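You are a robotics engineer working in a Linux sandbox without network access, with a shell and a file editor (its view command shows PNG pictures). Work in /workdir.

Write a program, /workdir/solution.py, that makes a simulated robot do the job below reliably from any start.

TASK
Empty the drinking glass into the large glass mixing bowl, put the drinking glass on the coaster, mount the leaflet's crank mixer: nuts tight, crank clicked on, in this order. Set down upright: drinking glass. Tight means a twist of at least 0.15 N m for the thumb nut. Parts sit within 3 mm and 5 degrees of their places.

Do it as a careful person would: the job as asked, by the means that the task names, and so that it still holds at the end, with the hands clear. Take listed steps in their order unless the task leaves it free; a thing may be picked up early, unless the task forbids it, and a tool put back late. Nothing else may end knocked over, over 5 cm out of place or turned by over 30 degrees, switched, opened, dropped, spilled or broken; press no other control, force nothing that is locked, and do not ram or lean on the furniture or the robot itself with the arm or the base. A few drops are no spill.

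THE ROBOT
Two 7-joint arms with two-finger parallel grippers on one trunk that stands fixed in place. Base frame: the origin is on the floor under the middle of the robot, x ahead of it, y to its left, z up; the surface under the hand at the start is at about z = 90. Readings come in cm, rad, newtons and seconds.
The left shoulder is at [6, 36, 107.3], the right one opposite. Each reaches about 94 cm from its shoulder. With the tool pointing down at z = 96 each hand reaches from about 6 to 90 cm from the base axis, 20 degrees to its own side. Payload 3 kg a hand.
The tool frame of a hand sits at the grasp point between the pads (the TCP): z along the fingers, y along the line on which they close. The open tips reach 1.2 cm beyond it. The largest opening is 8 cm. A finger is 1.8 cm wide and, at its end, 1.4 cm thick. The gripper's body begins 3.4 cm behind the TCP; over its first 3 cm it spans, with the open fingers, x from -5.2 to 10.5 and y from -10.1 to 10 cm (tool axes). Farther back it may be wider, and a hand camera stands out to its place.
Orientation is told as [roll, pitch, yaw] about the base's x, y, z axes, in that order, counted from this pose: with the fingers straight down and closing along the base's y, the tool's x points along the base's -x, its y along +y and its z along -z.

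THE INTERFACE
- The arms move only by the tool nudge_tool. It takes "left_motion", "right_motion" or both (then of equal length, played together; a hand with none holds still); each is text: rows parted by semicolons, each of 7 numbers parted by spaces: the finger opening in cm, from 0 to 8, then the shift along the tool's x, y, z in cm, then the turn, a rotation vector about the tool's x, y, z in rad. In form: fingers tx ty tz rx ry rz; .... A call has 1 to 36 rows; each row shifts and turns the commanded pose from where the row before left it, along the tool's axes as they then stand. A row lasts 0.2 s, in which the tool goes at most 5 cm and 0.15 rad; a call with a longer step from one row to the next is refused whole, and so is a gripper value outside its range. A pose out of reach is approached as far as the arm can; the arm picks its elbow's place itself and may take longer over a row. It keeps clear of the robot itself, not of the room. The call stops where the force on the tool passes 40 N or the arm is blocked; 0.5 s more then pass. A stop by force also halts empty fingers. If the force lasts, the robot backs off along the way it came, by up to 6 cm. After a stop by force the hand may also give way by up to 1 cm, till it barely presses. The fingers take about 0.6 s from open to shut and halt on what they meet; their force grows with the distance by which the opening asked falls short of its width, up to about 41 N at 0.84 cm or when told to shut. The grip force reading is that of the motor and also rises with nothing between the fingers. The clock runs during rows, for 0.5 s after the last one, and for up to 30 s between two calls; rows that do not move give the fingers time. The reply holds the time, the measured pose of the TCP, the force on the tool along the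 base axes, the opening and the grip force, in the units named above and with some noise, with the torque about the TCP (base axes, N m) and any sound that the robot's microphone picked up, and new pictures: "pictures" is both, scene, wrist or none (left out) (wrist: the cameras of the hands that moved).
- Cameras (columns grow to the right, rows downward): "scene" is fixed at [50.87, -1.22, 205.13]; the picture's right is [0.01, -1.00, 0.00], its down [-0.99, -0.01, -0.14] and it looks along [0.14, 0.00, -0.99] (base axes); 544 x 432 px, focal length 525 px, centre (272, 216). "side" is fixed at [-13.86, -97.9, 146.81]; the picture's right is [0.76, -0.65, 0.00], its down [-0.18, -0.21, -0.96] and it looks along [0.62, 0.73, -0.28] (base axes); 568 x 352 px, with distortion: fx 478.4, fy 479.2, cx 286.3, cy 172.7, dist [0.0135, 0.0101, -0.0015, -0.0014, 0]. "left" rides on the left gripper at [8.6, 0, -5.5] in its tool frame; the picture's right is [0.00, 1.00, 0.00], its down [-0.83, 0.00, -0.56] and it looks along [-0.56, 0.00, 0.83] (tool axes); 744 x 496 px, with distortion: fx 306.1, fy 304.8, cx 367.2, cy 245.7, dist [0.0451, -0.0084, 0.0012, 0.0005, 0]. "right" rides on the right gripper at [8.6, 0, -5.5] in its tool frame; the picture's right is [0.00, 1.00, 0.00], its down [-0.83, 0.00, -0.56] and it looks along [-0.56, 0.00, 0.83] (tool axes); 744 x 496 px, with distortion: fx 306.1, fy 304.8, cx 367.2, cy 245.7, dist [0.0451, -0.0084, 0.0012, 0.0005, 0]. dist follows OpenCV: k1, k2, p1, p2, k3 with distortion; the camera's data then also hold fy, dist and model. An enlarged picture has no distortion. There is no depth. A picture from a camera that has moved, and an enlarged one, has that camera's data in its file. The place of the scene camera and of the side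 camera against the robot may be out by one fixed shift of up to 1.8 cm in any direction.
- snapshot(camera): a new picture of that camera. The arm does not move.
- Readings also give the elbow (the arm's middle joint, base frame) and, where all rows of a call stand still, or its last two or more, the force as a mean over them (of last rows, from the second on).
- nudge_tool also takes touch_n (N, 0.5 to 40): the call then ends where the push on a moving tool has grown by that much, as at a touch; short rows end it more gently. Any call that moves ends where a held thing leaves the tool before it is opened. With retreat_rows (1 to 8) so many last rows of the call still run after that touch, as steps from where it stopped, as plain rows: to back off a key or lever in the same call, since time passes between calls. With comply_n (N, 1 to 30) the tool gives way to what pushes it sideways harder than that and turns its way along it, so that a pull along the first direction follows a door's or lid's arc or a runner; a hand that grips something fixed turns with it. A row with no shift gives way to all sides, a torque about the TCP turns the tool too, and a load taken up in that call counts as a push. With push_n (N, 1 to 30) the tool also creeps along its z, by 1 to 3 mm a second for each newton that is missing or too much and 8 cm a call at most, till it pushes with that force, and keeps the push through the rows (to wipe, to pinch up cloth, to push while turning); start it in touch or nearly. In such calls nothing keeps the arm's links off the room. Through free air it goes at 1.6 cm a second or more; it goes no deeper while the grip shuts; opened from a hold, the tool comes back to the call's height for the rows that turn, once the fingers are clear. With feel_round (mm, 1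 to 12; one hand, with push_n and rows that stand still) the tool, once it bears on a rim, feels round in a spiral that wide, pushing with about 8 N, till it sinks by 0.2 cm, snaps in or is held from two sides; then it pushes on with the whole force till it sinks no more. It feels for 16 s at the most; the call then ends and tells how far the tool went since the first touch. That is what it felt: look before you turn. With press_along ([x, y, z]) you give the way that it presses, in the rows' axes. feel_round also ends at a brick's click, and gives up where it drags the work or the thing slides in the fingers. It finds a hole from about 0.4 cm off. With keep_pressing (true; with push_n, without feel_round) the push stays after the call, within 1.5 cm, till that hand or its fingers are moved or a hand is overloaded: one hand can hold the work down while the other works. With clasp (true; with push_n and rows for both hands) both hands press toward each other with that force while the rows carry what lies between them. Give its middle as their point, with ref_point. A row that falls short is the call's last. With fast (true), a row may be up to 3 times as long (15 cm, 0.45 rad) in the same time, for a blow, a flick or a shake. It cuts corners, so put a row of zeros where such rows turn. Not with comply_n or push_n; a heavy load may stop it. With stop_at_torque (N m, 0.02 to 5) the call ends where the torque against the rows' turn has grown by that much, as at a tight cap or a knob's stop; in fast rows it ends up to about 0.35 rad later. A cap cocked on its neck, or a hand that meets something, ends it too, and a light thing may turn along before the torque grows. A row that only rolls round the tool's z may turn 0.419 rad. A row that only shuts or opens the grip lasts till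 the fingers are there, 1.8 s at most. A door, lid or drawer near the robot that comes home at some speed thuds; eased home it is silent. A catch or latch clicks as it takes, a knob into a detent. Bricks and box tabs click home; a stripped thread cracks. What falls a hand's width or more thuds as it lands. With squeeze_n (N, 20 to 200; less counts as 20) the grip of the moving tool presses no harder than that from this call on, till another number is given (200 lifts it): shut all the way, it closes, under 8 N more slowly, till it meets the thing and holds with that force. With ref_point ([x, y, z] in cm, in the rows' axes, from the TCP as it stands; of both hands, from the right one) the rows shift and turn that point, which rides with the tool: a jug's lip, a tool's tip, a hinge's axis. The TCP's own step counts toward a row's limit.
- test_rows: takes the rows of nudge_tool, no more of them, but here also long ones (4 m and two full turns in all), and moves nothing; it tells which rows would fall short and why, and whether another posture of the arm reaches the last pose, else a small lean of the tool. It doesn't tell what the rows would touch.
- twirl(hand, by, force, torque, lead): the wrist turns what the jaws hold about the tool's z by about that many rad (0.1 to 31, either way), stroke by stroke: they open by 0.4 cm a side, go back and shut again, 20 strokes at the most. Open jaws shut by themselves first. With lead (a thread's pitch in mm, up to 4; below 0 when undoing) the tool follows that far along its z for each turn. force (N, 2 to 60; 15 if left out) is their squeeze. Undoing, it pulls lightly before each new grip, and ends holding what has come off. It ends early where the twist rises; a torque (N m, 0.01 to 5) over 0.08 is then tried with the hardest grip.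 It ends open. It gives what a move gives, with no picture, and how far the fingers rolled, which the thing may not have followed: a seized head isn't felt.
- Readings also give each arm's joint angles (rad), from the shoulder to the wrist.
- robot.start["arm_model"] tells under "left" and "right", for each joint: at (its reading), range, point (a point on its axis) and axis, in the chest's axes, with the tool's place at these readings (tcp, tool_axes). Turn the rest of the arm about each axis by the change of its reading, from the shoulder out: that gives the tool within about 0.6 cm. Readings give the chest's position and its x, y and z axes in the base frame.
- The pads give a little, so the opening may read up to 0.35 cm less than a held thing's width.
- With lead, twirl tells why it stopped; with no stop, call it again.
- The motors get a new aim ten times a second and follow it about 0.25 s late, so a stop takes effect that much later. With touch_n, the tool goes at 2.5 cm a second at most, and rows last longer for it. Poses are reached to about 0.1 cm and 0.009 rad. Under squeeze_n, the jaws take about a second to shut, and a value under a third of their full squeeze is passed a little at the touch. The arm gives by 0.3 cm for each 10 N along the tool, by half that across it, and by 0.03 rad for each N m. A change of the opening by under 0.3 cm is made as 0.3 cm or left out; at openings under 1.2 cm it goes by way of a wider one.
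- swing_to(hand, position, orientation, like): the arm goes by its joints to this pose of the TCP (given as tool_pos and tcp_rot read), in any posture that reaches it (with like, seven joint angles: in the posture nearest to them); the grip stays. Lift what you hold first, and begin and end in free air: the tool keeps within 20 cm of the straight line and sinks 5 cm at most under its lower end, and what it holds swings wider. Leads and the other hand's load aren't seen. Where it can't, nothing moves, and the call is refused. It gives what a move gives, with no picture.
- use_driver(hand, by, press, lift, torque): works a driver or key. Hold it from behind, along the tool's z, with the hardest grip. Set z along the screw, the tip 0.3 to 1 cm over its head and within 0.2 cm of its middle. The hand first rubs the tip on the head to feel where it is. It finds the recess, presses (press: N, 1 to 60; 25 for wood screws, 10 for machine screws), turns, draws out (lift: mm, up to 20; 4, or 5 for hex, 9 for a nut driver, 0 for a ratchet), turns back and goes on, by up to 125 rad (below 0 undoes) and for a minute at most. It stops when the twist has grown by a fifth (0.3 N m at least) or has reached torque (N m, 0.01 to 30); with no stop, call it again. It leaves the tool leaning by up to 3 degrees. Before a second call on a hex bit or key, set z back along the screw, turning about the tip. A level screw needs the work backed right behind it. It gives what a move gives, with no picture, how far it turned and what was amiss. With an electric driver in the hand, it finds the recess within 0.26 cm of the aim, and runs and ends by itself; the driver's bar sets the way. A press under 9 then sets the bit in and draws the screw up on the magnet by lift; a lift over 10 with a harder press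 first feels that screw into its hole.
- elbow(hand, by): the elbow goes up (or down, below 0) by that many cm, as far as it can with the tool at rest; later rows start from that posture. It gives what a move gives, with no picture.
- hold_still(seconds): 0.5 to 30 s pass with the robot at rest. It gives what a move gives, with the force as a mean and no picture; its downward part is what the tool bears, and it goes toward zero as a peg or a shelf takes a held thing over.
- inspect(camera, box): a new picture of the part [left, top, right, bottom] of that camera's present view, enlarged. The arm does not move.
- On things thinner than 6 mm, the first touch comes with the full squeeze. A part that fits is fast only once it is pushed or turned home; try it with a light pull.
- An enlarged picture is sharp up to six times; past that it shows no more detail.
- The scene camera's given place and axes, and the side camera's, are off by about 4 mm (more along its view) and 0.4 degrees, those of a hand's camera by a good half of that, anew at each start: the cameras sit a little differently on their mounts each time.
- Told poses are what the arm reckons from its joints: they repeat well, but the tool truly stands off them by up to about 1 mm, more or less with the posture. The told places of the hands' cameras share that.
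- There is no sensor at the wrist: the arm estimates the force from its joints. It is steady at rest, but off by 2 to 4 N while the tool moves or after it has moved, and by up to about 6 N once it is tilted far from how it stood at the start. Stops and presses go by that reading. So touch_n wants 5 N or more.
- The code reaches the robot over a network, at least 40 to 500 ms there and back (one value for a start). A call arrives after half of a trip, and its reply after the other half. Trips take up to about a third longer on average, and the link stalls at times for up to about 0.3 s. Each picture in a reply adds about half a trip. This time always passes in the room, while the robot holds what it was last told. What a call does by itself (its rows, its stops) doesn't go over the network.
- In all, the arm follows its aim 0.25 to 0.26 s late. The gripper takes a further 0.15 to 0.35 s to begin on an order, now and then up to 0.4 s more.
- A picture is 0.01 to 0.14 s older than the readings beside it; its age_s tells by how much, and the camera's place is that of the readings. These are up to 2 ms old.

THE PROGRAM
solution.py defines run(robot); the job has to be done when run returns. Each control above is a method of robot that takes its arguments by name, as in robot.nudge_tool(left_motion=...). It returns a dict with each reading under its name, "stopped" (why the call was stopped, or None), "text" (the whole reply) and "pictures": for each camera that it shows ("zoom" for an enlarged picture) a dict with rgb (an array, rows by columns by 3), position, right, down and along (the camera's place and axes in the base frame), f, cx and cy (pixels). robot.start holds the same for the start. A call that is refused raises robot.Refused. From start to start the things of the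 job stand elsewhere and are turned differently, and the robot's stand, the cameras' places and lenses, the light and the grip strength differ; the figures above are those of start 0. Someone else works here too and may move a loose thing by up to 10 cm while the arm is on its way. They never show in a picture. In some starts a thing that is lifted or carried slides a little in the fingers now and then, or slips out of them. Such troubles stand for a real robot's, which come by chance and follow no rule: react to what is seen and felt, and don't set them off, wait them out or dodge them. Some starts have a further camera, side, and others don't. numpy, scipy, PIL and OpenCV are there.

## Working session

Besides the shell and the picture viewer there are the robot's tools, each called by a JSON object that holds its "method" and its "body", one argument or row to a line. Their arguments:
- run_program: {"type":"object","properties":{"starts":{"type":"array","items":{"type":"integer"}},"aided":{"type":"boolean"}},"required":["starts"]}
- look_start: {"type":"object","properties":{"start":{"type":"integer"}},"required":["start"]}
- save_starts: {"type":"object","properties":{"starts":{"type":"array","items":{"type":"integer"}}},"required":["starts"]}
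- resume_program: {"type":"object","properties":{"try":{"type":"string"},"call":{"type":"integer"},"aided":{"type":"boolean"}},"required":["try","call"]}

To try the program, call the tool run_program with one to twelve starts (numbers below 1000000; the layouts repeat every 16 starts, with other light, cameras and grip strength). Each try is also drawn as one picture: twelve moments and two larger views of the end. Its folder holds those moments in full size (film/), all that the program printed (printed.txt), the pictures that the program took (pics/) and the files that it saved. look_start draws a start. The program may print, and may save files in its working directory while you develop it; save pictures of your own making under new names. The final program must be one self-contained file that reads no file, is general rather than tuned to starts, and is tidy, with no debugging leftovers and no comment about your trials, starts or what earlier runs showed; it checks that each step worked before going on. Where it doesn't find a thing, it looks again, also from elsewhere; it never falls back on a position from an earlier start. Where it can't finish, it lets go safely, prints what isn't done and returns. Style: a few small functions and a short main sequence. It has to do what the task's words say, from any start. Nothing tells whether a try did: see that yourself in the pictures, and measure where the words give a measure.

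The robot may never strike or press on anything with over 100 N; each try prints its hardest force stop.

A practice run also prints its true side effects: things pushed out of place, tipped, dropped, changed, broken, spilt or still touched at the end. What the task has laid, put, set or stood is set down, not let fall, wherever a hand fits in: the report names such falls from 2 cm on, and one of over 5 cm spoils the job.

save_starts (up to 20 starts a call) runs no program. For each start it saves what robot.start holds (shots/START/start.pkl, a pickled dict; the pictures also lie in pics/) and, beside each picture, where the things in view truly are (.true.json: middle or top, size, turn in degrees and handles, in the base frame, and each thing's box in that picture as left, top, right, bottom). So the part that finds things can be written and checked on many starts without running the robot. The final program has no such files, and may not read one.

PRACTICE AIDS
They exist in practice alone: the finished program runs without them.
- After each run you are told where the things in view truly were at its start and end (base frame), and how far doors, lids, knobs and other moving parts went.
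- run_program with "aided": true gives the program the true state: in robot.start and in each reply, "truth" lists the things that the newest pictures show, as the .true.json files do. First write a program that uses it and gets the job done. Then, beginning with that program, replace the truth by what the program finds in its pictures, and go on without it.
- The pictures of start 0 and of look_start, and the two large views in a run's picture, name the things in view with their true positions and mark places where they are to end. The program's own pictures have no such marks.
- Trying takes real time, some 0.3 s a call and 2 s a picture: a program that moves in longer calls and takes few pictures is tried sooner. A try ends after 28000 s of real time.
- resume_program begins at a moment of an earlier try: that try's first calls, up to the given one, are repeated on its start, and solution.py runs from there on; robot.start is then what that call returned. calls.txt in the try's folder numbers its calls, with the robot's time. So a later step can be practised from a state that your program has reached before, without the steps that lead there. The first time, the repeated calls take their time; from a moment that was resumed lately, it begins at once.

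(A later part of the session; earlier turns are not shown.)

```bash
cd /workdir && grep -v "nudge_tool [a-z]* {} .*\[\]$" runs/015_start12/log.txt | cut -c1-210 | head -170
```

```text
[18] survey side bowl:0.73@[ 59. -42.] bowl:0.49@[65.  5.] side bowl:0.43@[ 89. -38.] leaflet:0.54@[95.  6.] mixer board:0.55@[63. 31.] crank board:0.65@[ 53. -20.] bridge:0.72@[59. 37.] gearbox:0.59@[56. 23.] 
[18] ==== step 0 empty the glass into the bowl clock 23.2 real 48
[18] approach glass right w 7.8 mounts True [ 69.65 -13.18  98.1 ] lean 0 yaw -0
[21]   meas glass [0.47] n1 moved 0.09 at [ 69.64 -13.1   95.43] yaw -0.0 tilt 0.0 ERR [0.14 0.1  0.03] true yaw 164.0 tilt 0
[23]     nudge_tool right {'touch_n': 6} [69.72, -13.05, 98.11] F [-1.2, -0.9, 0.6] op 8.0 []
[24]   meas glass [0.58] n2 moved 0.08 at [ 69.59 -13.1   95.49] yaw -0.0 tilt 0.0 ERR [0.09 0.1  0.09] true yaw 164.0 tilt 0
[24]   at [ 69.72 -13.05  98.11] lean 0 yaw -0 q [ 0.3   0.47  0.05  1.64 -0.03  1.03  0.37]
[26]   held glass [0.71] slid 0.08 w 7.71 at [ 69.53 -13.05  95.54] yaw -0.0 tilt 0.1 ERR [0.03 0.15 0.14] true yaw 164.0 tilt 0
[28]   held glass [0.7] slid 0.08 w 7.71 at [ 69.47 -13.13 110.8 ] yaw -0.0 tilt 0.2 ERR [0.07 0.07 0.1 ] true yaw 164.0 tilt 0
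[30]   held glass [0.56] slid 0.16 w 7.71 at [ 62.28   0.61 107.96] yaw -175.2 tilt 0.7 ERR [-0.02  0.11  0.06] true yaw -11.0 tilt 0
[30]   meas bowl [0.22] n1 moved 0.32 at [65.18  5.34 95.14] yaw 0.2 tilt 0.0 ERR [ 0.18  0.34 -0.06] true yaw -90.0 tilt 0
[34] ==== step 1 put the glass on the coaster clock 99.7 real 175
[35] lower glass on coaster [ 69.18 -29.09  98.7 ] lean 0 yaw 180
[37]   held glass [0.64] slid 0.13 w 7.7 at [ 69.49 -25.59  98.05] yaw 179.8 tilt 0.4 ERR [0.19 0.11 0.05] true yaw -16.0 tilt 0
[39]   held glass [0.65] slid 0.10 w 7.7 at [ 69.31 -29.05  98.05] yaw 179.8 tilt 0.3 ERR [0.21 0.25 0.15] true yaw -16.0 tilt 0
[39]   meas coaster [0.58] n2 moved 0.23 at [ 69.24 -28.9   90.26] yaw -0.2 tilt 0.0 ERR [ 0.24  0.2  -0.04] true yaw -107.0 tilt 0
[41]     nudge_tool right {'touch_n': 6} [69.03, -28.97, 98.72] F [0.5, 0.7, 2.3] op 7.7 ["stopped in row 20 (right hand): the force on the tool changed by as much as was asked; the commanded pose now lies on t
[42]   held glass [0.63] slid 0.12 w 7.7 at [ 69.43 -28.94  96.11] yaw 179.7 tilt 0.7 ERR [0.33 0.06 0.11] true yaw -16.0 tilt 0
[42]   lowered True off [ 0.26 -0.06  0.15] dist 0.33 q [ 0.06  0.33  0.06  1.85 -0.03  0.94 -3.  ]
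[45]   meas glass [0.42] n1 moved 0.05 at [ 69.45 -28.9   96.1 ] yaw 179.7 tilt 0.7 ERR [0.35 0.1  0.1 ] true yaw -16.0 tilt 0
[45] put -> True
[45] ==== step 2 set the bridge on the bowl clock 114.5 real 209
[45] approach bridge left w 4.8 mounts True [59.32 36.58 92.9 ] lean 0 yaw -0
[49]   meas bridge [0.76] n1 moved 0.22 at [59.15 36.52 93.39] yaw -0.1 tilt 0.1 ERR [0.15 0.02 0.09] true yaw 0.0 tilt 0
[51]     nudge_tool left {'touch_n': 6} [59.08, 36.48, 92.92] F [1.0, -0.1, 0.0] op 7.01 []
[52]   meas bridge [0.81] n2 moved 0.10 at [59.08 36.53 93.41] yaw -0.1 tilt 0.4 ERR [0.08 0.03 0.11] true yaw 0.0 tilt 0
[52]   at [59.08 36.48 92.92] lean 0 yaw -0 q [ 0.21  0.15 -0.22  2.28  0.05  0.71 -0.05]
[54]   held bridge [0.87] slid 0.13 w 4.78 at [59.03 36.52 93.42] yaw 0.1 tilt 0.7 ERR [0.03 0.02 0.12] true yaw 0.0 tilt 0
[56]   held bridge [0.76] slid 0.07 w 4.78 at [ 59.11  36.54 108.13] yaw 0.1 tilt 0.5 ERR [0.01 0.04 0.13] true yaw 0.0 tilt 0
[57] lower bridge on bowl [ 65.17   5.27 101.1 ] lean 1 yaw -90
[59]   held bridge [0.76] slid 0.22 w 4.78 at [ 68.67   5.44 104.48] yaw -89.8 tilt 0.4 ERR [-0.03 -0.06  0.18] true yaw -90.0 tilt 1
[61]   held bridge [0.79] slid 0.20 w 4.78 at [ 61.67   5.34 104.65] yaw -90.1 tilt 0.2 ERR [-0.03 -0.06  0.15] true yaw -90.0 tilt 0
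[63]   held bridge [0.78] slid 0.13 w 4.78 at [ 65.15   5.26 104.65] yaw -89.7 tilt 0.3 ERR [-0.05 -0.04  0.15] true yaw -90.0 tilt 1
[63]   meas bowl [0.31] n3 moved 0.69 at [64.96  4.69 95.1 ] yaw 0.2 tilt 0.0 ERR [-0.04 -0.31 -0.1 ] true yaw -90.0 tilt 0
[65]   held bridge [0.8] slid 0.08 w 4.78 at [ 64.98   4.71 104.5 ] yaw -89.6 tilt 0.6 ERR [-0.02 -0.09  0.1 ] true yaw -90.0 tilt 1
[65]   meas bowl [0.28] n4 moved 0.06 at [64.96  4.73 95.07] yaw 0.2 tilt 0.1 ERR [-0.04 -0.27 -0.13] true yaw -90.0 tilt 0
[67]     nudge_tool left {'touch_n': 6} [65.01, 4.75, 101.33] F [1.2, 0.8, 0.6] op 4.78 ["stopped in row 26 (left hand): the force on the tool changed by as much as was asked; the commanded pose now lies on the
[68]   held bridge [0.8] slid 0.04 w 4.78 at [ 64.97   4.81 101.77] yaw -90.0 tilt 0.6 ERR [-0.03 -0.09  0.07] true yaw -90.0 tilt 0
[68]   lowered True off [0.01 0.09 0.24] dist 0.40 q [ 0.45  0.41  0.05  1.66 -0.02  1.07 -1.07]
[71]   meas bridge [0.74] n1 moved 0.07 at [ 65.02   4.77 101.79] yaw -90.1 tilt 0.6 ERR [ 0.02 -0.13  0.09] true yaw -90.0 tilt 0
[71] put -> True
[71] ==== step 3 hang a beater in the bridge clock 156.2 real 246
[71] approach beater left w 1.4 mounts True [ 69.08  24.84 103.28] lean 1 yaw 0
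[74]   meas beater [0.67] n1 moved 0.09 at [69.04 24.86 97.53] yaw 0.2 tilt 0.5 ERR [0.14 0.06 0.13] true yaw -90.0 tilt 0
[76]     nudge_tool left {'touch_n': 6} [69.04, 24.82, 103.27] F [0.6, 0.2, -0.8] op 2.99 []
[77]   meas beater [0.66] n2 moved 0.07 at [69.06 24.84 97.47] yaw 0.2 tilt 0.4 ERR [0.16 0.04 0.07] true yaw -90.0 tilt 0
[77]   at [ 69.04  24.82 103.27] lean 0 yaw -0 q [ 0.35  0.31 -0.19  1.76  0.07  1.07  0.13]
[79]   held beater [0.57] slid 0.10 w 1.28 at [69.01 24.86 97.47] yaw 0.2 tilt 0.2 ERR [0.11 0.06 0.07] true yaw -90.0 tilt 0
[81]   held beater [0.65] slid 0.11 w 1.28 at [ 68.93  24.92 112.16] yaw 0.2 tilt 0.1 ERR [0.13 0.02 0.16] true yaw -90.0 tilt 0
[82] lower beater on bridge [ 65.02   2.61 103.43] lean 1 yaw -0
[84]   held beater [0.68] slid 0.10 w 1.28 at [ 65.01   2.67 108.28] yaw -0.1 tilt 0.2 ERR [0.11 0.07 0.08] true yaw -90.0 tilt 0
[84]   meas bridge [0.72] n1 moved 0.25 at [ 65.14   4.94 101.81] yaw -90.3 tilt 0.6 ERR [0.14 0.04 0.11] true yaw -90.0 tilt 0
[86]     nudge_tool left {'touch_n': 6} [65.21, 2.7, 105.62] F [1.0, 0.0, -0.4] op 1.28 []
[88]   held beater [0.54] slid 0.09 w 1.28 at [65.2   2.81 99.96] yaw -0.0 tilt 0.7 ERR [0.1  0.01 0.16] true yaw -90.0 tilt 1
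[88]   meas bridge [0.69] n1 moved 0.06 at [ 65.1    4.93 101.8 ] yaw -90.3 tilt 0.5 ERR [0.1  0.03 0.1 ] true yaw -90.0 tilt 0
[90]     nudge_tool left {'touch_n': 6} [65.16, 2.7, 103.4] F [1.1, -0.1, -0.9] op 1.28 ["stopped in row 21 (left hand): the force on the tool changed by as much as was asked; the commanded pose now lies on the
[91]   held beater [0.53] slid 0.26 w 1.28 at [65.28  2.73 97.65] yaw -0.6 tilt 1.7 ERR [0.28 0.03 0.15] true yaw -91.0 tilt 0
[91]   lowered True off [ 0.07 -0.06 -0.07] dist 0.31 q [ 0.59  0.43 -0.09  1.58  0.04  1.13  0.47]
[94]   meas beater [0.58] n1 moved 0.26 at [65.18  2.77 97.73] yaw -0.6 tilt 3.1 ERR [0.18 0.07 0.23] true yaw -91.0 tilt 0
[94] put -> True
[94] ==== step 4 hang a beater in the bridge clock 195.1 real 310
[94] approach beater left w 1.4 mounts True [ 75.74  24.8  103.19] lean 2 yaw 15
[97]   meas beater [0.71] n1 moved 0.09 at [75.87 24.88 97.45] yaw 0.3 tilt 0.9 ERR [0.17 0.08 0.05] true yaw -90.0 tilt 0
[99]     nudge_tool left {'touch_n': 6} [75.75, 24.78, 103.18] F [0.1, 0.8, -0.6] op 2.98 []
[100]   meas beater [0.75] n2 moved 0.16 at [75.79 24.85 97.51] yaw 0.3 tilt 0.3 ERR [0.09 0.05 0.11] true yaw -90.0 tilt 0
[101]     nudge_tool left {'touch_n': 6} [75.77, 24.89, 103.22] F [-0.1, 0.7, -0.5] op 2.98 []
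[101]   at [ 75.77  24.89 103.22] lean 0 yaw 15 q [ 0.31  0.54 -0.2   1.42  0.11  1.2   0.36]
[103]   held beater [0.4, 0.28, 0.32, 0.25, 0.42, 0.34, 0.24, 0.18, 0.38, 0.42] slid 2.82 w 1.26 at [77.06 25.23 97.69] yaw -0.2 tilt 14.9 ERR [1.36 0.33 0.29] true yaw -90.0 tilt 0
[105]   held beater [0.4, 0.43, 0.68] slid 2.69 w 1.26 at [ 75.81  25.   111.83] yaw 0.3 tilt 1.0 ERR [0.11 0.1  0.13] true yaw -90.0 tilt 0
[106] lower beater on bridge [ 65.15   7.06 103.32] lean 1 yaw 14
[108]   held beater [0.6] slid 0.08 w 1.26 at [ 65.21   7.06 108.29] yaw -0.2 tilt 0.8 ERR [0.11 0.06 0.19] true yaw -90.0 tilt 1
[108]   meas bridge [0.68] n1 moved 0.05 at [ 65.11   4.98 101.83] yaw -90.3 tilt 0.5 ERR [0.11 0.08 0.13] true yaw -90.0 tilt 0
[110]     nudge_tool left {'touch_n': 6} [65.05, 7.11, 105.43] F [0.6, 0.5, -0.2] op 1.26 []
[112]   held beater [0.54] slid 0.07 w 1.26 at [65.13  7.14 99.95] yaw -0.2 tilt 0.2 ERR [0.13 0.04 0.15] true yaw -90.0 tilt 1
[112]   meas bridge [0.67] n1 moved 0.06 at [ 65.08   4.96 101.79] yaw -90.3 tilt 0.4 ERR [0.08 0.06 0.09] true yaw -90.0 tilt 0
[114]     nudge_tool left {'touch_n': 6} [65.19, 7.03, 103.38] F [1.9, 1.9, -0.4] op 1.26 ["stopped in row 21 (left hand): the force on the tool changed by as much as was asked; the commanded pose now lies on t
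[115]   held beater [0.51] slid 0.18 w 1.26 at [65.3   7.03 97.67] yaw -0.5 tilt 1.6 ERR [0.2  0.03 0.17] true yaw -91.0 tilt 1
[115]   lowered True off [ 0.1  -0.05 -0.01] dist 0.31 q [ 0.57  0.37 -0.13  1.67  0.07  1.1   0.67]
[118]   meas beater [0.56] n1 moved 0.27 at [65.24  7.06 97.75] yaw -0.5 tilt 3.4 ERR [0.14 0.06 0.25] true yaw -91.0 tilt 0
[118] put -> True
[118] ==== step 5 put the gearbox on clock 233.0 real 413
[118] approach gearbox left w 1 mounts True [56.31 22.76 95.5 ] lean 0 yaw -27
[121]   meas gearbox [0.59] n1 moved 0.25 at [56.16 22.59 93.2 ] yaw 18.2 tilt 0.1 ERR [ 0.16 -0.11  0.1 ] true yaw -161.0 tilt 0
[123]     nudge_tool left {'touch_n': 6} [56.21, 22.58, 95.6] F [1.1, -0.3, -0.1] op 2.66 []
[124]   meas gearbox [0.61] n2 moved 0.05 at [56.14 22.61 93.23] yaw 18.3 tilt 0.1 ERR [ 0.14 -0.09  0.13] true yaw -161.0 tilt 0
[124]   at [56.21 22.58 95.6 ] lean 0 yaw -26 q [ 0.42  0.07 -0.16  2.3   0.02  0.77 -0.21]
[126]   held gearbox [0.59] slid 0.18 w 0.93 at [56.1  22.66 93.34] yaw 18.2 tilt 0.3 ERR [ 0.1  -0.04  0.24] true yaw -162.0 tilt 0
[128]   held gearbox [0.58] slid 0.05 w 0.93 at [ 56.04  22.73 108.72] yaw 18.2 tilt 0.3 ERR [ 0.04 -0.07  0.22] true yaw -162.0 tilt 0
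[129] lower gearbox on bridge [ 65.16   5.09 106.74] lean 1 yaw 45
[131]   held gearbox [0.58] slid 0.12 w 0.93 at [ 62.53   7.41 107.51] yaw 90.3 tilt 0.4 ERR [0.03 0.11 0.21] true yaw -90.0 tilt 0
[133]   held gearbox [0.57] slid 0.06 w 0.93 at [ 67.56   2.48 107.55] yaw 89.7 tilt 0.6 ERR [-0.04  0.08  0.15] true yaw -90.0 tilt 0
[135]   held gearbox [0.56] slid 0.05 w 0.93 at [ 65.05   5.01 107.52] yaw 89.7 tilt 0.5 ERR [-0.05  0.11  0.22] true yaw -90.0 tilt 0
[135]   meas bridge [0.62] n3 moved 0.09 at [ 65.03   4.98 101.82] yaw -90.2 tilt 0.4 ERR [0.03 0.08 0.12] true yaw -90.0 tilt 0
[137]     nudge_tool left {'touch_n': 6} [65.18, 5.02, 106.78] F [-0.4, 1.0, 2.9] op 0.93 []
[138]   held gearbox [0.56] slid 0.13 w 0.93 at [ 65.     4.96 104.51] yaw 89.8 tilt 0.5 ERR [0.   0.16 0.21] true yaw -90.0 tilt 0
[138]   lowered True off [-0.01 -0.02 -0.04] dist 0.11 q [ 0.59  0.38 -0.13  1.57  0.07  1.2   1.23]
[141]   meas gearbox [0.58] n1 moved 0.06 at [ 65.05   4.98 104.49] yaw 89.8 tilt 0.4 ERR [0.05 0.18 0.19] true yaw -90.0 tilt 0
[141] put -> True
[141] ==== step 6 put a nut on clock 266.1 real 486
[141] approach nut right w 2.65 mounts True [ 47.7  -24.53  92.25] lean 0 yaw 1
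[145]   meas nut [0.5] n1 moved 0.19 at [ 47.71 -24.34  91.6 ] yaw 0.8 tilt 0.0 ERR [0.31 0.06 0.  ] true yaw 55.0 tilt 0
[147]     nudge_tool right {'touch_n': 6} [47.78, -24.45, 92.23] F [-1.6, -1.0, 1.4] op 4.0 []
[148]   meas nut [0.49] n2 moved 0.04 at [ 47.74 -24.34  91.61] yaw 0.8 tilt 0.0 ERR [0.34 0.06 0.01] true yaw 55.0 tilt 0
[148]   at [ 47.78 -24.45  92.23] lean 0 yaw 1 q [-0.3  -0.1   0.58  2.61  0.09  0.62  0.19]
[150]   held nut [0.38, 0.28, 0.34, 0.24, 0.4, 0.33, 0.29, 0.32, 0.28, 0.28] slid 0.38 w 2.59 at [ 47.9  -24.46  91.6 ] yaw 0.9 tilt 11.5 ERR [0.4  0.14 0.  ] true yaw 54.0 tilt 2
[152]   held nut [0.44, 0.33, 0.56] slid 0.50 w 2.59 at [ 47.69 -24.46 109.83] yaw 0.8 tilt 3.3 ERR [0.29 0.04 0.13] true yaw 54.0 tilt 2
[153] lower nut on gearbox [ 65.04  13.21 104.5 ] lean 4 yaw -15
[155]   held nut [0.49] slid 0.04 w 2.59 at [ 65.05  13.18 106.03] yaw -15.5 tilt 0.5 ERR [ 0.25 -0.02  0.03] true yaw 38.0 tilt 5
[155]   meas gearbox [0.54] n1 moved 0.05 at [ 65.04   4.94 104.49] yaw 89.8 tilt 0.4 ERR [0.04 0.14 0.19] true yaw -90.0 tilt 0
[157]     nudge_tool right {'touch_n': 6} [65.04, 13.19, 105.42] F [-0.2, -0.7, 0.5] op 2.59 ["stopped in row 12 (right hand): the force on the tool changed by as much as was asked; the commanded pose now lies 
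[158]   held nut [0.49] slid 0.03 w 2.59 at [ 65.09  13.18 104.89] yaw -15.0 tilt 0.5 ERR [ 0.19 -0.02  0.09] true yaw 38.0 tilt 5
[158]   lowered False off [0.03 0.03 0.94] dist 0.94 q [ 0.39  0.85  0.6   0.95 -0.5   1.42  1.14]
[159] lower nut on gearbox [ 65.02  13.15 104.48] lean 4 yaw -15
[161]   held nut [0.48] slid 0.03 w 2.59 at [ 65.09  13.18 105.97] yaw -15.0 tilt 0.4 ERR [ 0.29 -0.02  0.07] true yaw 38.0 tilt 5
[161]   meas gearbox [0.53] n1 moved 0.02 at [ 65.04   4.93 104.49] yaw 89.8 tilt 0.4 ERR [0.04 0.13 0.19] true yaw -90.0 tilt 0
[163]     nudge_tool right {'touch_n': 6} [65.04, 13.19, 105.42] F [0.4, -0.8, 1.4] op 2.59 ["stopped in row 13 (right hand): the force on the tool changed by as much as was asked; the commanded pose now lies o
[164]   held nut [0.5] slid 0.02 w 2.59 at [ 65.09  13.19 104.91] yaw -15.4 tilt 0.9 ERR [ 0.29 -0.01  0.11] true yaw 38.0 tilt 5
[164]   lowered False off [0.02 0.07 0.96] dist 0.98 q [ 0.39  0.84  0.59  0.97 -0.49  1.4   1.15]
[165] lower nut on gearbox [ 65.02  13.13 104.46] lean 4 yaw -15
[167]   held nut [0.49] slid 0.02 w 2.59 at [ 65.04  13.2  106.  ] yaw -15.5 tilt 0.2 ERR [0.24 0.   0.1 ] true yaw 38.0 tilt 5
[167]   meas gearbox [0.54] n1 moved 0.04 at [ 65.04   4.96 104.49] yaw 89.9 tilt 0.4 ERR [0.04 0.16 0.19] true yaw -90.0 tilt 0
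[169]     nudge_tool right {'touch_n': 6} [65.02, 13.09, 104.45] F [1.1, 0.9, 7.3] op 2.59 []
[170]   held nut [0.48] slid 0.12 w 2.59 at [ 65.05  13.1  103.95] yaw -15.1 tilt 4.1 ERR [0.25 0.   0.15] true yaw 37.0 tilt 0
[170]   lowered True off [-0.08 -0.05 -0.  ] dist 0.13 q [ 0.39  0.85  0.59  0.97 -0.48  1.4   1.14]
[173]   meas nut [0.51] n1 moved 0.03 at [ 65.04  13.13 103.95] yaw -15.1 tilt 4.1 ERR [0.24 0.03 0.15] true yaw 37.0 tilt 0
[173] put -> True
[173] ==== step 7 tighten a nut clock 314.6 real 600
[173] approach nut left w 2.65 mounts True [ 65.08  13.11 104.59] lean 4 yaw -15
[177]   meas nut [0.5] n1 moved 0.11 at [ 65.08  13.02 103.95] yaw -15.1 tilt 4.1 ERR [ 0.28 -0.08  0.15] true yaw 37.0 tilt 0
[179]     nudge_tool left {'touch_n': 6} [65.13, 13.0, 104.49] F [1.1, 0.1, -0.5] op 3.94 []
[180]   meas nut [0.55] n2 moved 0.02 at [ 65.07  13.02 103.97] yaw -15.1 tilt 4.1 ERR [ 0.27 -0.08  0.17] true yaw 37.0 tilt 0
[180]   at [ 65.13  13.   104.49] lean 4 yaw -15 q [ 0.67  0.34 -0.35  1.68  0.12  1.21  0.02]
[181]     twirl left {} [65.36, 13.12, 104.72] F [1.1, 0.5, -0.2] op 4.1 ['fingers rolled: 5.201']
[182]     twirl left {} [65.3, 13.22, 104.81] F [0.9, 0.3, -1.2] op 4.08 ['fingers rolled: 5.794']
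[183]     twirl left {} [65.26, 13.24, 104.87] F [0.1, 0.0, -2.0] op 4.1 ['fingers rolled: 6.318']
[184]     twirl left {} [65.33, 13.17, 104.69] F [0.7, 0.0, -1.3] op 4.08 ['fingers rolled: 6.231']
[185]     twirl left {} [65.33, 13.16, 104.64] F [0.7, 0.2, -0.7] op 4.08 ['fingers rolled: 4.957', 'stopped: the twist at the wrist rose to the torque asked for']
[188]     nudge_tool left {'push_n': 8} [65.3, 13.19, 104.63] F [-1.5, 0.4, 5.7] op 2.59 ['left hand out of reach, approached as far as the arm can: row 16 (row 16: joint 7 at its end (1 is at the shoulder); sh
[196]    twist -0.078 -3.663
[205]    twist -0.086 -3.644
[206]     twirl left {} [65.23, 13.19, 104.58] F [0.5, -0.1, -1.2] op 4.08 ['fingers rolled: 8.255', 'stopped: the twist at the wrist rose to the torque asked for']
[209]     nudge_tool left {'push_n': 8} [65.2, 13.19, 104.63] F [1.1, 2.9, 9.6] op 2.59 ['left hand out of reach, approached as far as the arm can: row 8 (row 8: joint 7 at its end (1 is at the shoulder); short
[217]    twist -0.247 -3.662
[226]    twist -0.194 -3.641
[227]     twirl left {} [65.2, 13.16, 104.72] F [1.5, 0.0, -1.6] op 4.08 ['fingers rolled: 0.0', 'stopped: the twist at the wrist rose to the torque asked for']
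[230]     nudge_tool left {'push_n': 8} [65.3, 13.22, 104.65] F [0.2, -0.6, 0.3] op 2.54 ['stopped in row 18 (left hand): the torque grew by the amount asked; the commanded pose is now the measured one']
[238]    twist 0.073 -1.401
[247]    twist 0.085 -1.4
[249]   meas bridge [0.2] n1 moved 0.64 at [ 64.86   5.03 101.82] yaw -92.4 tilt 0.4 ERR [ 0.76 -0.07  0.22] true yaw -99.0 tilt 0
[268] survey side bowl:0.73@[ 59. -42.] bowl:0.49@[65.  5.] side bowl:0.43@[ 89. -38.] leaflet:0.54@[95.  6.] mixer board:0.55@[63. 31.] crank board:0.65@[ 53. -20.] bridge:0.72@[65.  5.] gearbox:0.59@[65.  5.]
[268] approach nut left w 2.65 mounts True [ 65.25  13.04 104.62] lean 4 yaw -17
[272]   meas nut [0.45] n1 moved 0.19 at [ 65.16  13.24 103.97] yaw -17.3 tilt 4.1 ERR [-0.24  0.04  0.77] true yaw -3.0 tilt 0
[274]     nudge_tool left {'touch_n': 6} [65.16, 13.2, 104.59] F [0.0, 0.0, 0.3] op 4.0 []
[275]   meas nut [0.44] n2 moved 0.08 at [ 65.18  13.32 103.96] yaw -17.3 tilt 4.1 ERR [-0.22  0.12  0.76] true yaw -3.0 tilt 0
[275]   at [ 65.16  13.2  104.59] lean 4 yaw -17 q [-0.67  1.15  1.63  1.61 -1.1   1.66  0.67]
[276]     twirl left {} [65.2, 13.27, 104.59] F [1.3, 0.4, -0.1] op 4.06 ['fingers rolled: 0.0', 'stopped: the twist at the wrist rose to the torque asked for']
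[279]     nudge_tool left {'push_n': 8} [65.35, 13.13, 104.54] F [1.1, -2.5, 0.3] op 2.59 ['stopped in row 13 (left hand): the torque grew by the amount asked; the commanded pose is now the measured one']
[287]    twist 0.144 1.353
[296]    twist -0.003 1.349
[297]     twirl left {} [65.29, 13.12, 104.59] F [0.6, 0.5, -1.3] op 4.14 ['fingers rolled: 0.017', 'stopped: the twist at the wrist rose to the torque asked for']
[300]     nudge_tool left {'push_n': 8} [65.34, 13.1, 104.59] F [0.2, -0.2, -0.6] op 2.61 ['stopped in row 9 (left hand): the torque grew by the amount asked; the commanded pose is now the measured one']
[308]    twist -0.005 2.011
[317]    twist 0.015 2.011
[318]     twirl left {} [65.32, 13.16, 104.56] F [0.9, 0.7, -1.1] op 4.14 ['fingers rolled: 0.0', 'stopped: the twist at the wrist rose to the torque asked for']
[319]     nudge_tool left {} [65.32, 13.2, 104.56] F [0.1, -0.1, 0.0] op 4.14 ['left hand out of reach, approached as far as the arm can: row 4 (row 4: joint 7 at its end (1 is at the shoulder); short by 0.0 cm
[321]     nudge_tool left {'push_n': 8} [65.39, 13.15, 104.44] F [0.1, -0.2, 0.0] op 2.56 ['stopped in row 12 (left hand): the torque grew by the amount asked; the commanded pose is now the measured one']
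[329]    twist 0.001 1.857
[338]    twist 0.003 1.859
[339]     twirl left {} [65.42, 13.17, 104.44] F [0.5, -0.5, -0.1] op 4.08 ['fingers rolled: 0.0', 'stopped: the twist at the wrist rose to the torque asked for']
[340]     nudge_tool left {} [65.4, 13.15, 104.43] F [1.2, 0.7, -0.8] op 4.08 ['left hand out of reach, approached as far as the arm can: row 3 (row 3: joint 7 at its end (1 is at the shoulder); short by 0.0 cm
```

View /workdir/runs/015_start12/film.png

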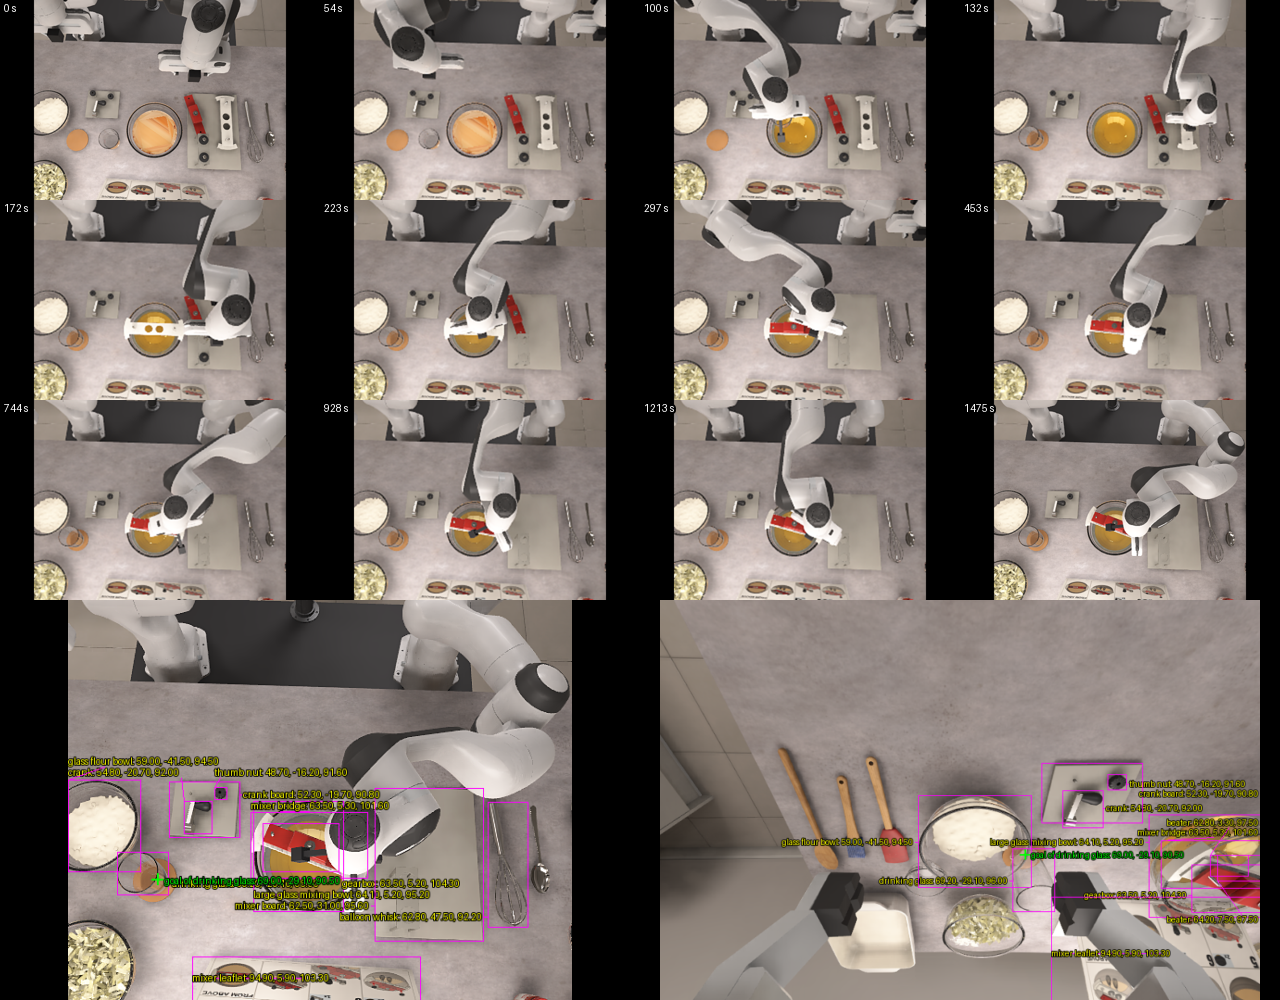

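```bash
cd /workdir && stat -c '%y %n' runs/00[56]*/film.png runs/014*/film.png runs/00[56]*/solution.py | cut -c12-19,36- | sort | awk '{printf "%s %s; ", $1, $2}' | sed 's#runs/##g'; echo; sed -n '178,232p' runs/015_start12/calls.txt | awk '{printf "%s:%s ", $1, $2}'; echo; nproc; cat > dev/mont.py <<'E'
import sys, glob, cv2, numpy as np
# mont.py run cols scale n n n ... : overlays (or raw pictures) of these calls
run, cols, k = sys.argv[1], int(sys.argv[2]), float(sys.argv[3]); ims = []
d = glob.glob(f'/workdir/runs/{run}*')[0]
for a in sys.argv[4:]:
    a, *crop = a.split(':')
    if a[-1] == 'r': fs = glob.glob(f'{d}/pics/{int(a[:-1]):03d}_*.png')
    else: fs = sorted(glob.glob(f'{d}/ov_{int(a.rstrip("mhf")):03d}_{a[-1] if a[-1] in "mhf" else ""}*.jpg'))
    im = cv2.imread(fs[0])
    if crop: im = cv2.resize(im[40:288, 186:558], None, fx=2, fy=2, interpolation=cv2.INTER_CUBIC)
    cv2.putText(im, a, (8, 480), 0, .8, (0, 255, 255), 2)
    ims.append(cv2.resize(im, (int(744 * k), int(496 * k)), interpolation=cv2.INTER_AREA))
while len(ims) % cols: ims.append(ims[0] * 0)
cv2.imwrite('/workdir/pics/m.png', np.vstack([np.hstack(ims[i:i + cols]) for i in range(0, len(ims), cols)]))
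E
python dev/mont.py 015 3 0.7 30m 39h 63m 103h 135h 148m:c 152h:c 158h:c 249m
```

```text
00:00:00 005_start0/film.png; 00:00:00 005_start1/film.png; 00:00:00 005_start2/film.png; 00:00:00 005_start3/film.png; 00:00:00 005_start5/film.png; 00:00:00 005_start6/film.png; 00:00:00 005_start7/film.png; 00:00:00 005_start8/film.png; 00:00:00 006_start10/film.png; 00:00:00 006_start11/film.png; 00:00:00 006_start12/film.png; 00:00:00 006_start13/film.png; 00:00:00 006_start14/film.png; 00:00:00 006_start15/film.png; 00:00:00 006_start4/film.png; 00:00:00 006_start9/film.png; 00:00:00 014_start0/film.png; 00:00:00 014_start1/film.png; 00:00:00 014_start2/film.png; 00:00:00 014_start3/film.png; 20:19:01 005_start8/solution.py; 20:19:02 005_start0/solution.py; 20:19:02 005_start3/solution.py; 20:19:02 005_start6/solution.py; 20:19:17 005_start1/solution.py; 20:19:19 005_start2/solution.py; 20:19:19 005_start5/solution.py; 20:19:20 005_start7/solution.py; 20:20:48 006_start10/solution.py; 20:20:48 006_start12/solution.py; 20:20:48 006_start9/solution.py; 20:20:49 006_start13/solution.py; 20:21:08 006_start14/solution.py; 20:21:09 006_start11/solution.py; 20:21:09 006_start4/solution.py; 20:21:10 006_start15/solution.py; 
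178:325.3 179:329.9 180:330.1 181:391.5 182:452.8 183:513.7 184:575.9 185:637.5 186:641.2 187:642.5 188:646.3 189:647.5 190:648.7 191:649.8 192:651.1 193:652.3 194:653.4 195:654.5 196:655.7 197:657.3 198:658.5 199:659.6 200:660.8 201:661.9 202:663.0 203:664.2 204:665.4 205:666.5 206:744.4 207:748.1 208:749.4 209:751.6 210:752.8 211:753.9 212:755.1 213:756.2 214:757.4 215:758.5 216:759.6 217:760.8 218:762.2 219:763.4 220:764.6 221:765.8 222:766.9 223:768.0 224:769.2 225:770.3 226:771.5 227:792.8 228:794.0 229:795.3 230:801.6 231:802.8 232:803.9 
2
```

View /workdir/pics/m.png

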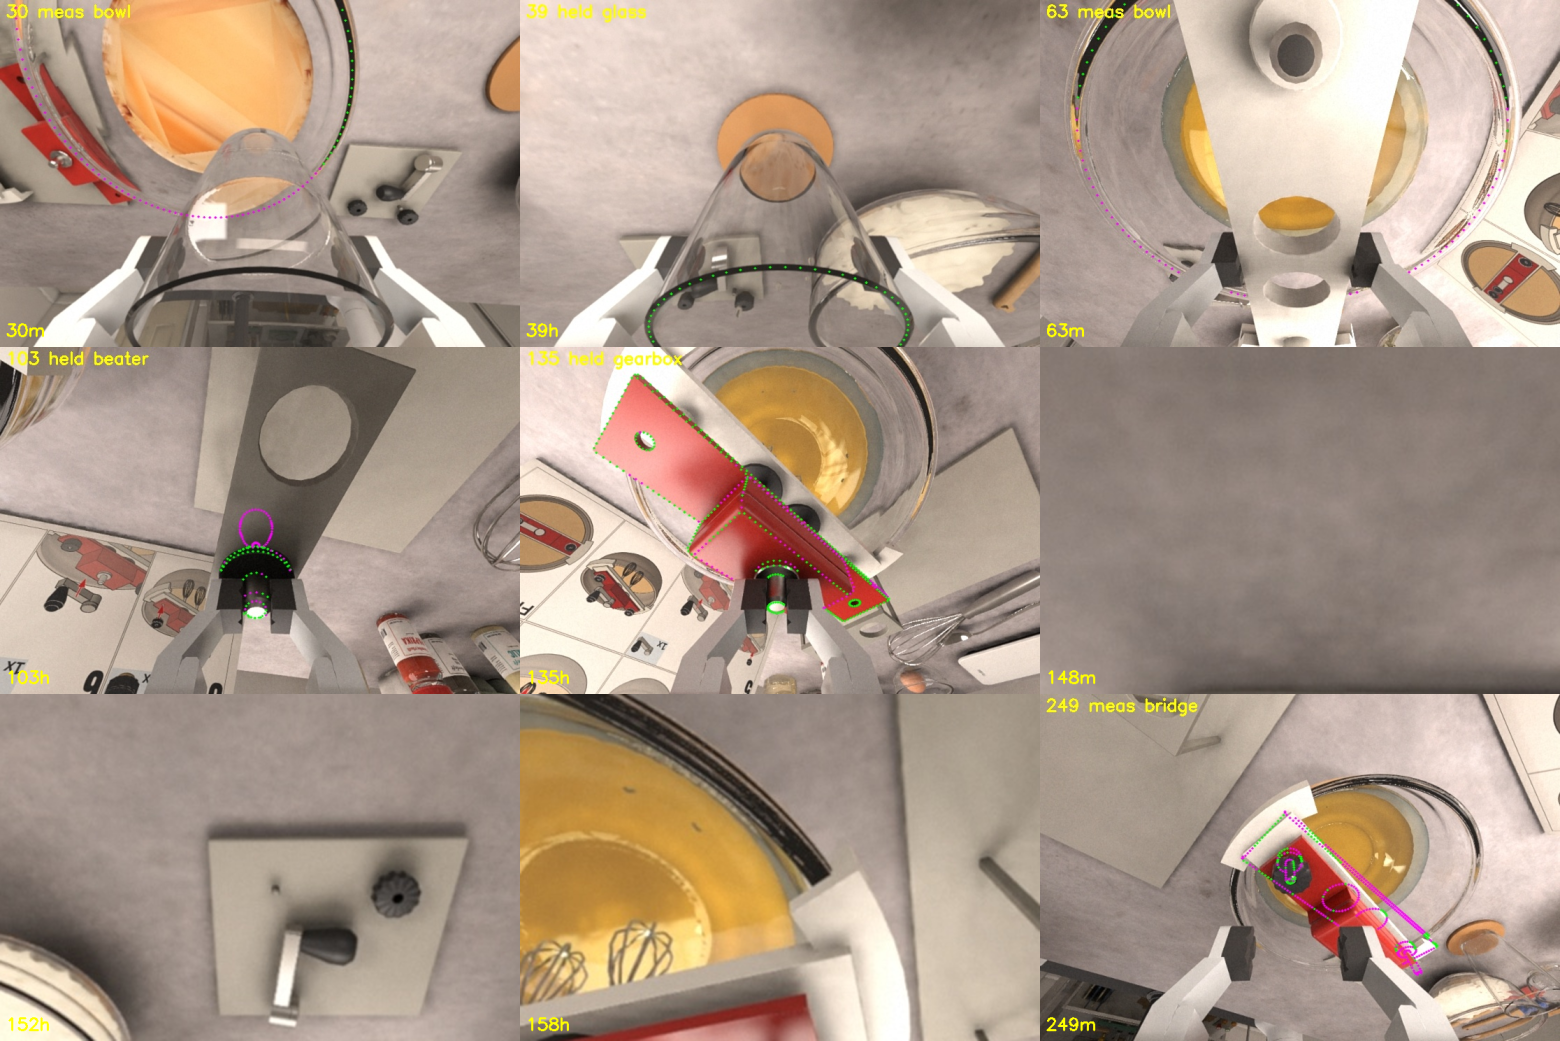

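```bash
cd /workdir && python - <<'E'
import cv2, numpy as np, glob
d='runs/015_start12/'
def crop(f, cx, cy, w, k):
    im=cv2.imread(f); x0=int(np.clip(cx-w/2,0,744-w)); y0=int(np.clip(cy-w/3,0,496-w*2//3))
    return cv2.resize(im[y0:y0+w*2//3, x0:x0+w], (510,340), interpolation=cv2.INTER_CUBIC)
R=lambda n: glob.glob(d+f'pics/{n:03d}_*.png')[0]
O=lambda n,t: glob.glob(d+f'ov_{n:03d}_{t}*.jpg')[0]
ims=[crop(R(145),372,280,150,0),crop(R(148),372,360,180,0),crop(O(148,'m'),372,360,180,0),
     crop(R(155),372,350,210,0),crop(R(158),372,350,210,0),crop(R(173),372,280,210,0),
     crop(R(63),640,100,210,0),crop(R(63),110,250,210,0),crop(R(71),372,248,744,0),
     crop(R(124),372,330,330,0),crop(O(124,'m'),372,330,330,0),crop(R(141),372,280,330,0)]
cv2.imwrite('pics/m.png', np.vstack([np.hstack(ims[i:i+3]) for i in range(0,12,3)]))
E
```

```text
Traceback (most recent call last):
  File "<stdin>", line 8, in <module>
  File "<stdin>", line 6, in <lambda>
IndexError: list index out of range
```

```bash
cd /workdir && ls runs/015_start12/pics | grep png | tr '\n' ' '; ls runs/015_start12 | grep ov_ | wc -l; du -sh runs/015_start12
```

```text
000_left.png 000_right.png 000_scene.png 000_side.png 003_left.png 006_left.png 008_left.png 010_left.png 014_right.png 016_right.png 019_right.png 021_right.png 025_right.png 029_right.png 031_right.png 033_right.png 036_right.png 046_right.png 049_right.png 053_right.png 056_right.png 061_left.png 065_left.png 067_left.png 069_left.png 073_left.png 075_left.png 077_left.png 079_left.png 083_left.png 086_left.png 090_left.png 093_left.png 095_left.png 098_left.png 101_left.png 106_left.png 109_left.png 113_left.png 116_left.png 119_left.png 123_left.png 125_left.png 128_left.png 133_left.png 136_left.png 139_left.png 143_left.png 146_left.png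 148_left.png 151_left.png 154_left.png 156_left.png 158_left.png 162_left.png 165_left.png 169_right.png 173_right.png 175_right.png 177_right.png 180_right.png 183_right.png 187_right.png 190_right.png 193_right.png 196_right.png 200_right.png 204_left.png 208_left.png 284_left.png 287_left.png 289_left.png 292_left.png 294_left.png 298_right.png 300_right.png 302_right.png 304_right.png 308_left.png 311_left.png 465_left.png 468_left.png 471_left.png 473_left.png 475_left.png 478_right.png 480_right.png 482_right.png 484_right.png 488_left.png 491_left.png 75
61M	runs/015_start12
```

```bash
cd /workdir && cat >> dev/lib.py <<'E'
def shots(run):
    """call number -> picture file"""
    d = glob.glob(f'/workdir/runs/{run}*')[0]
    calls = [int(l.split()[0]) for l in open(d + '/calls.txt') if l.split()[-1] in ('snapshot', 'inspect')]
    fs = [f for f in sorted(glob.glob(d + '/pics/*.png')) if not os.path.basename(f).startswith('000')]
    return dict(zip(calls[::-1], fs[::-1]))
E
cd dev && python - <<'E'
from lib import *
d='/workdir/runs/015_start12/'; S=shots('015')
def crop(f, cx, cy, w, k):
    im=cv2.imread(f); x0=int(np.clip(cx-w/2,0,744-w)); y0=int(np.clip(cy-w/3,0,496-w*2//3))
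    return cv2.resize(im[y0:y0+w*2//3, x0:x0+w], (510,340), interpolation=cv2.INTER_CUBIC)
R=lambda n: S[n]
O=lambda n,t: glob.glob(d+f'ov_{n:03d}_{t}*.jpg')[0]
ims=[crop(R(145),372,280,150,0),crop(R(148),372,360,180,0),crop(O(148,'m'),372,360,180,0),
     crop(R(155),372,350,210,0),crop(R(158),372,350,210,0),crop(R(173),372,280,210,0),
     crop(R(63),640,100,210,0),crop(R(63),110,250,210,0),crop(R(71),372,248,744,0),
     crop(R(124),372,330,330,0),crop(O(124,'m'),372,330,330,0),crop(R(141),372,280,330,0)]
cv2.imwrite('../pics/m.png', np.vstack([np.hstack(ims[i:i+3]) for i in range(0,12,3)]))
E
```

```text
(no output)
```

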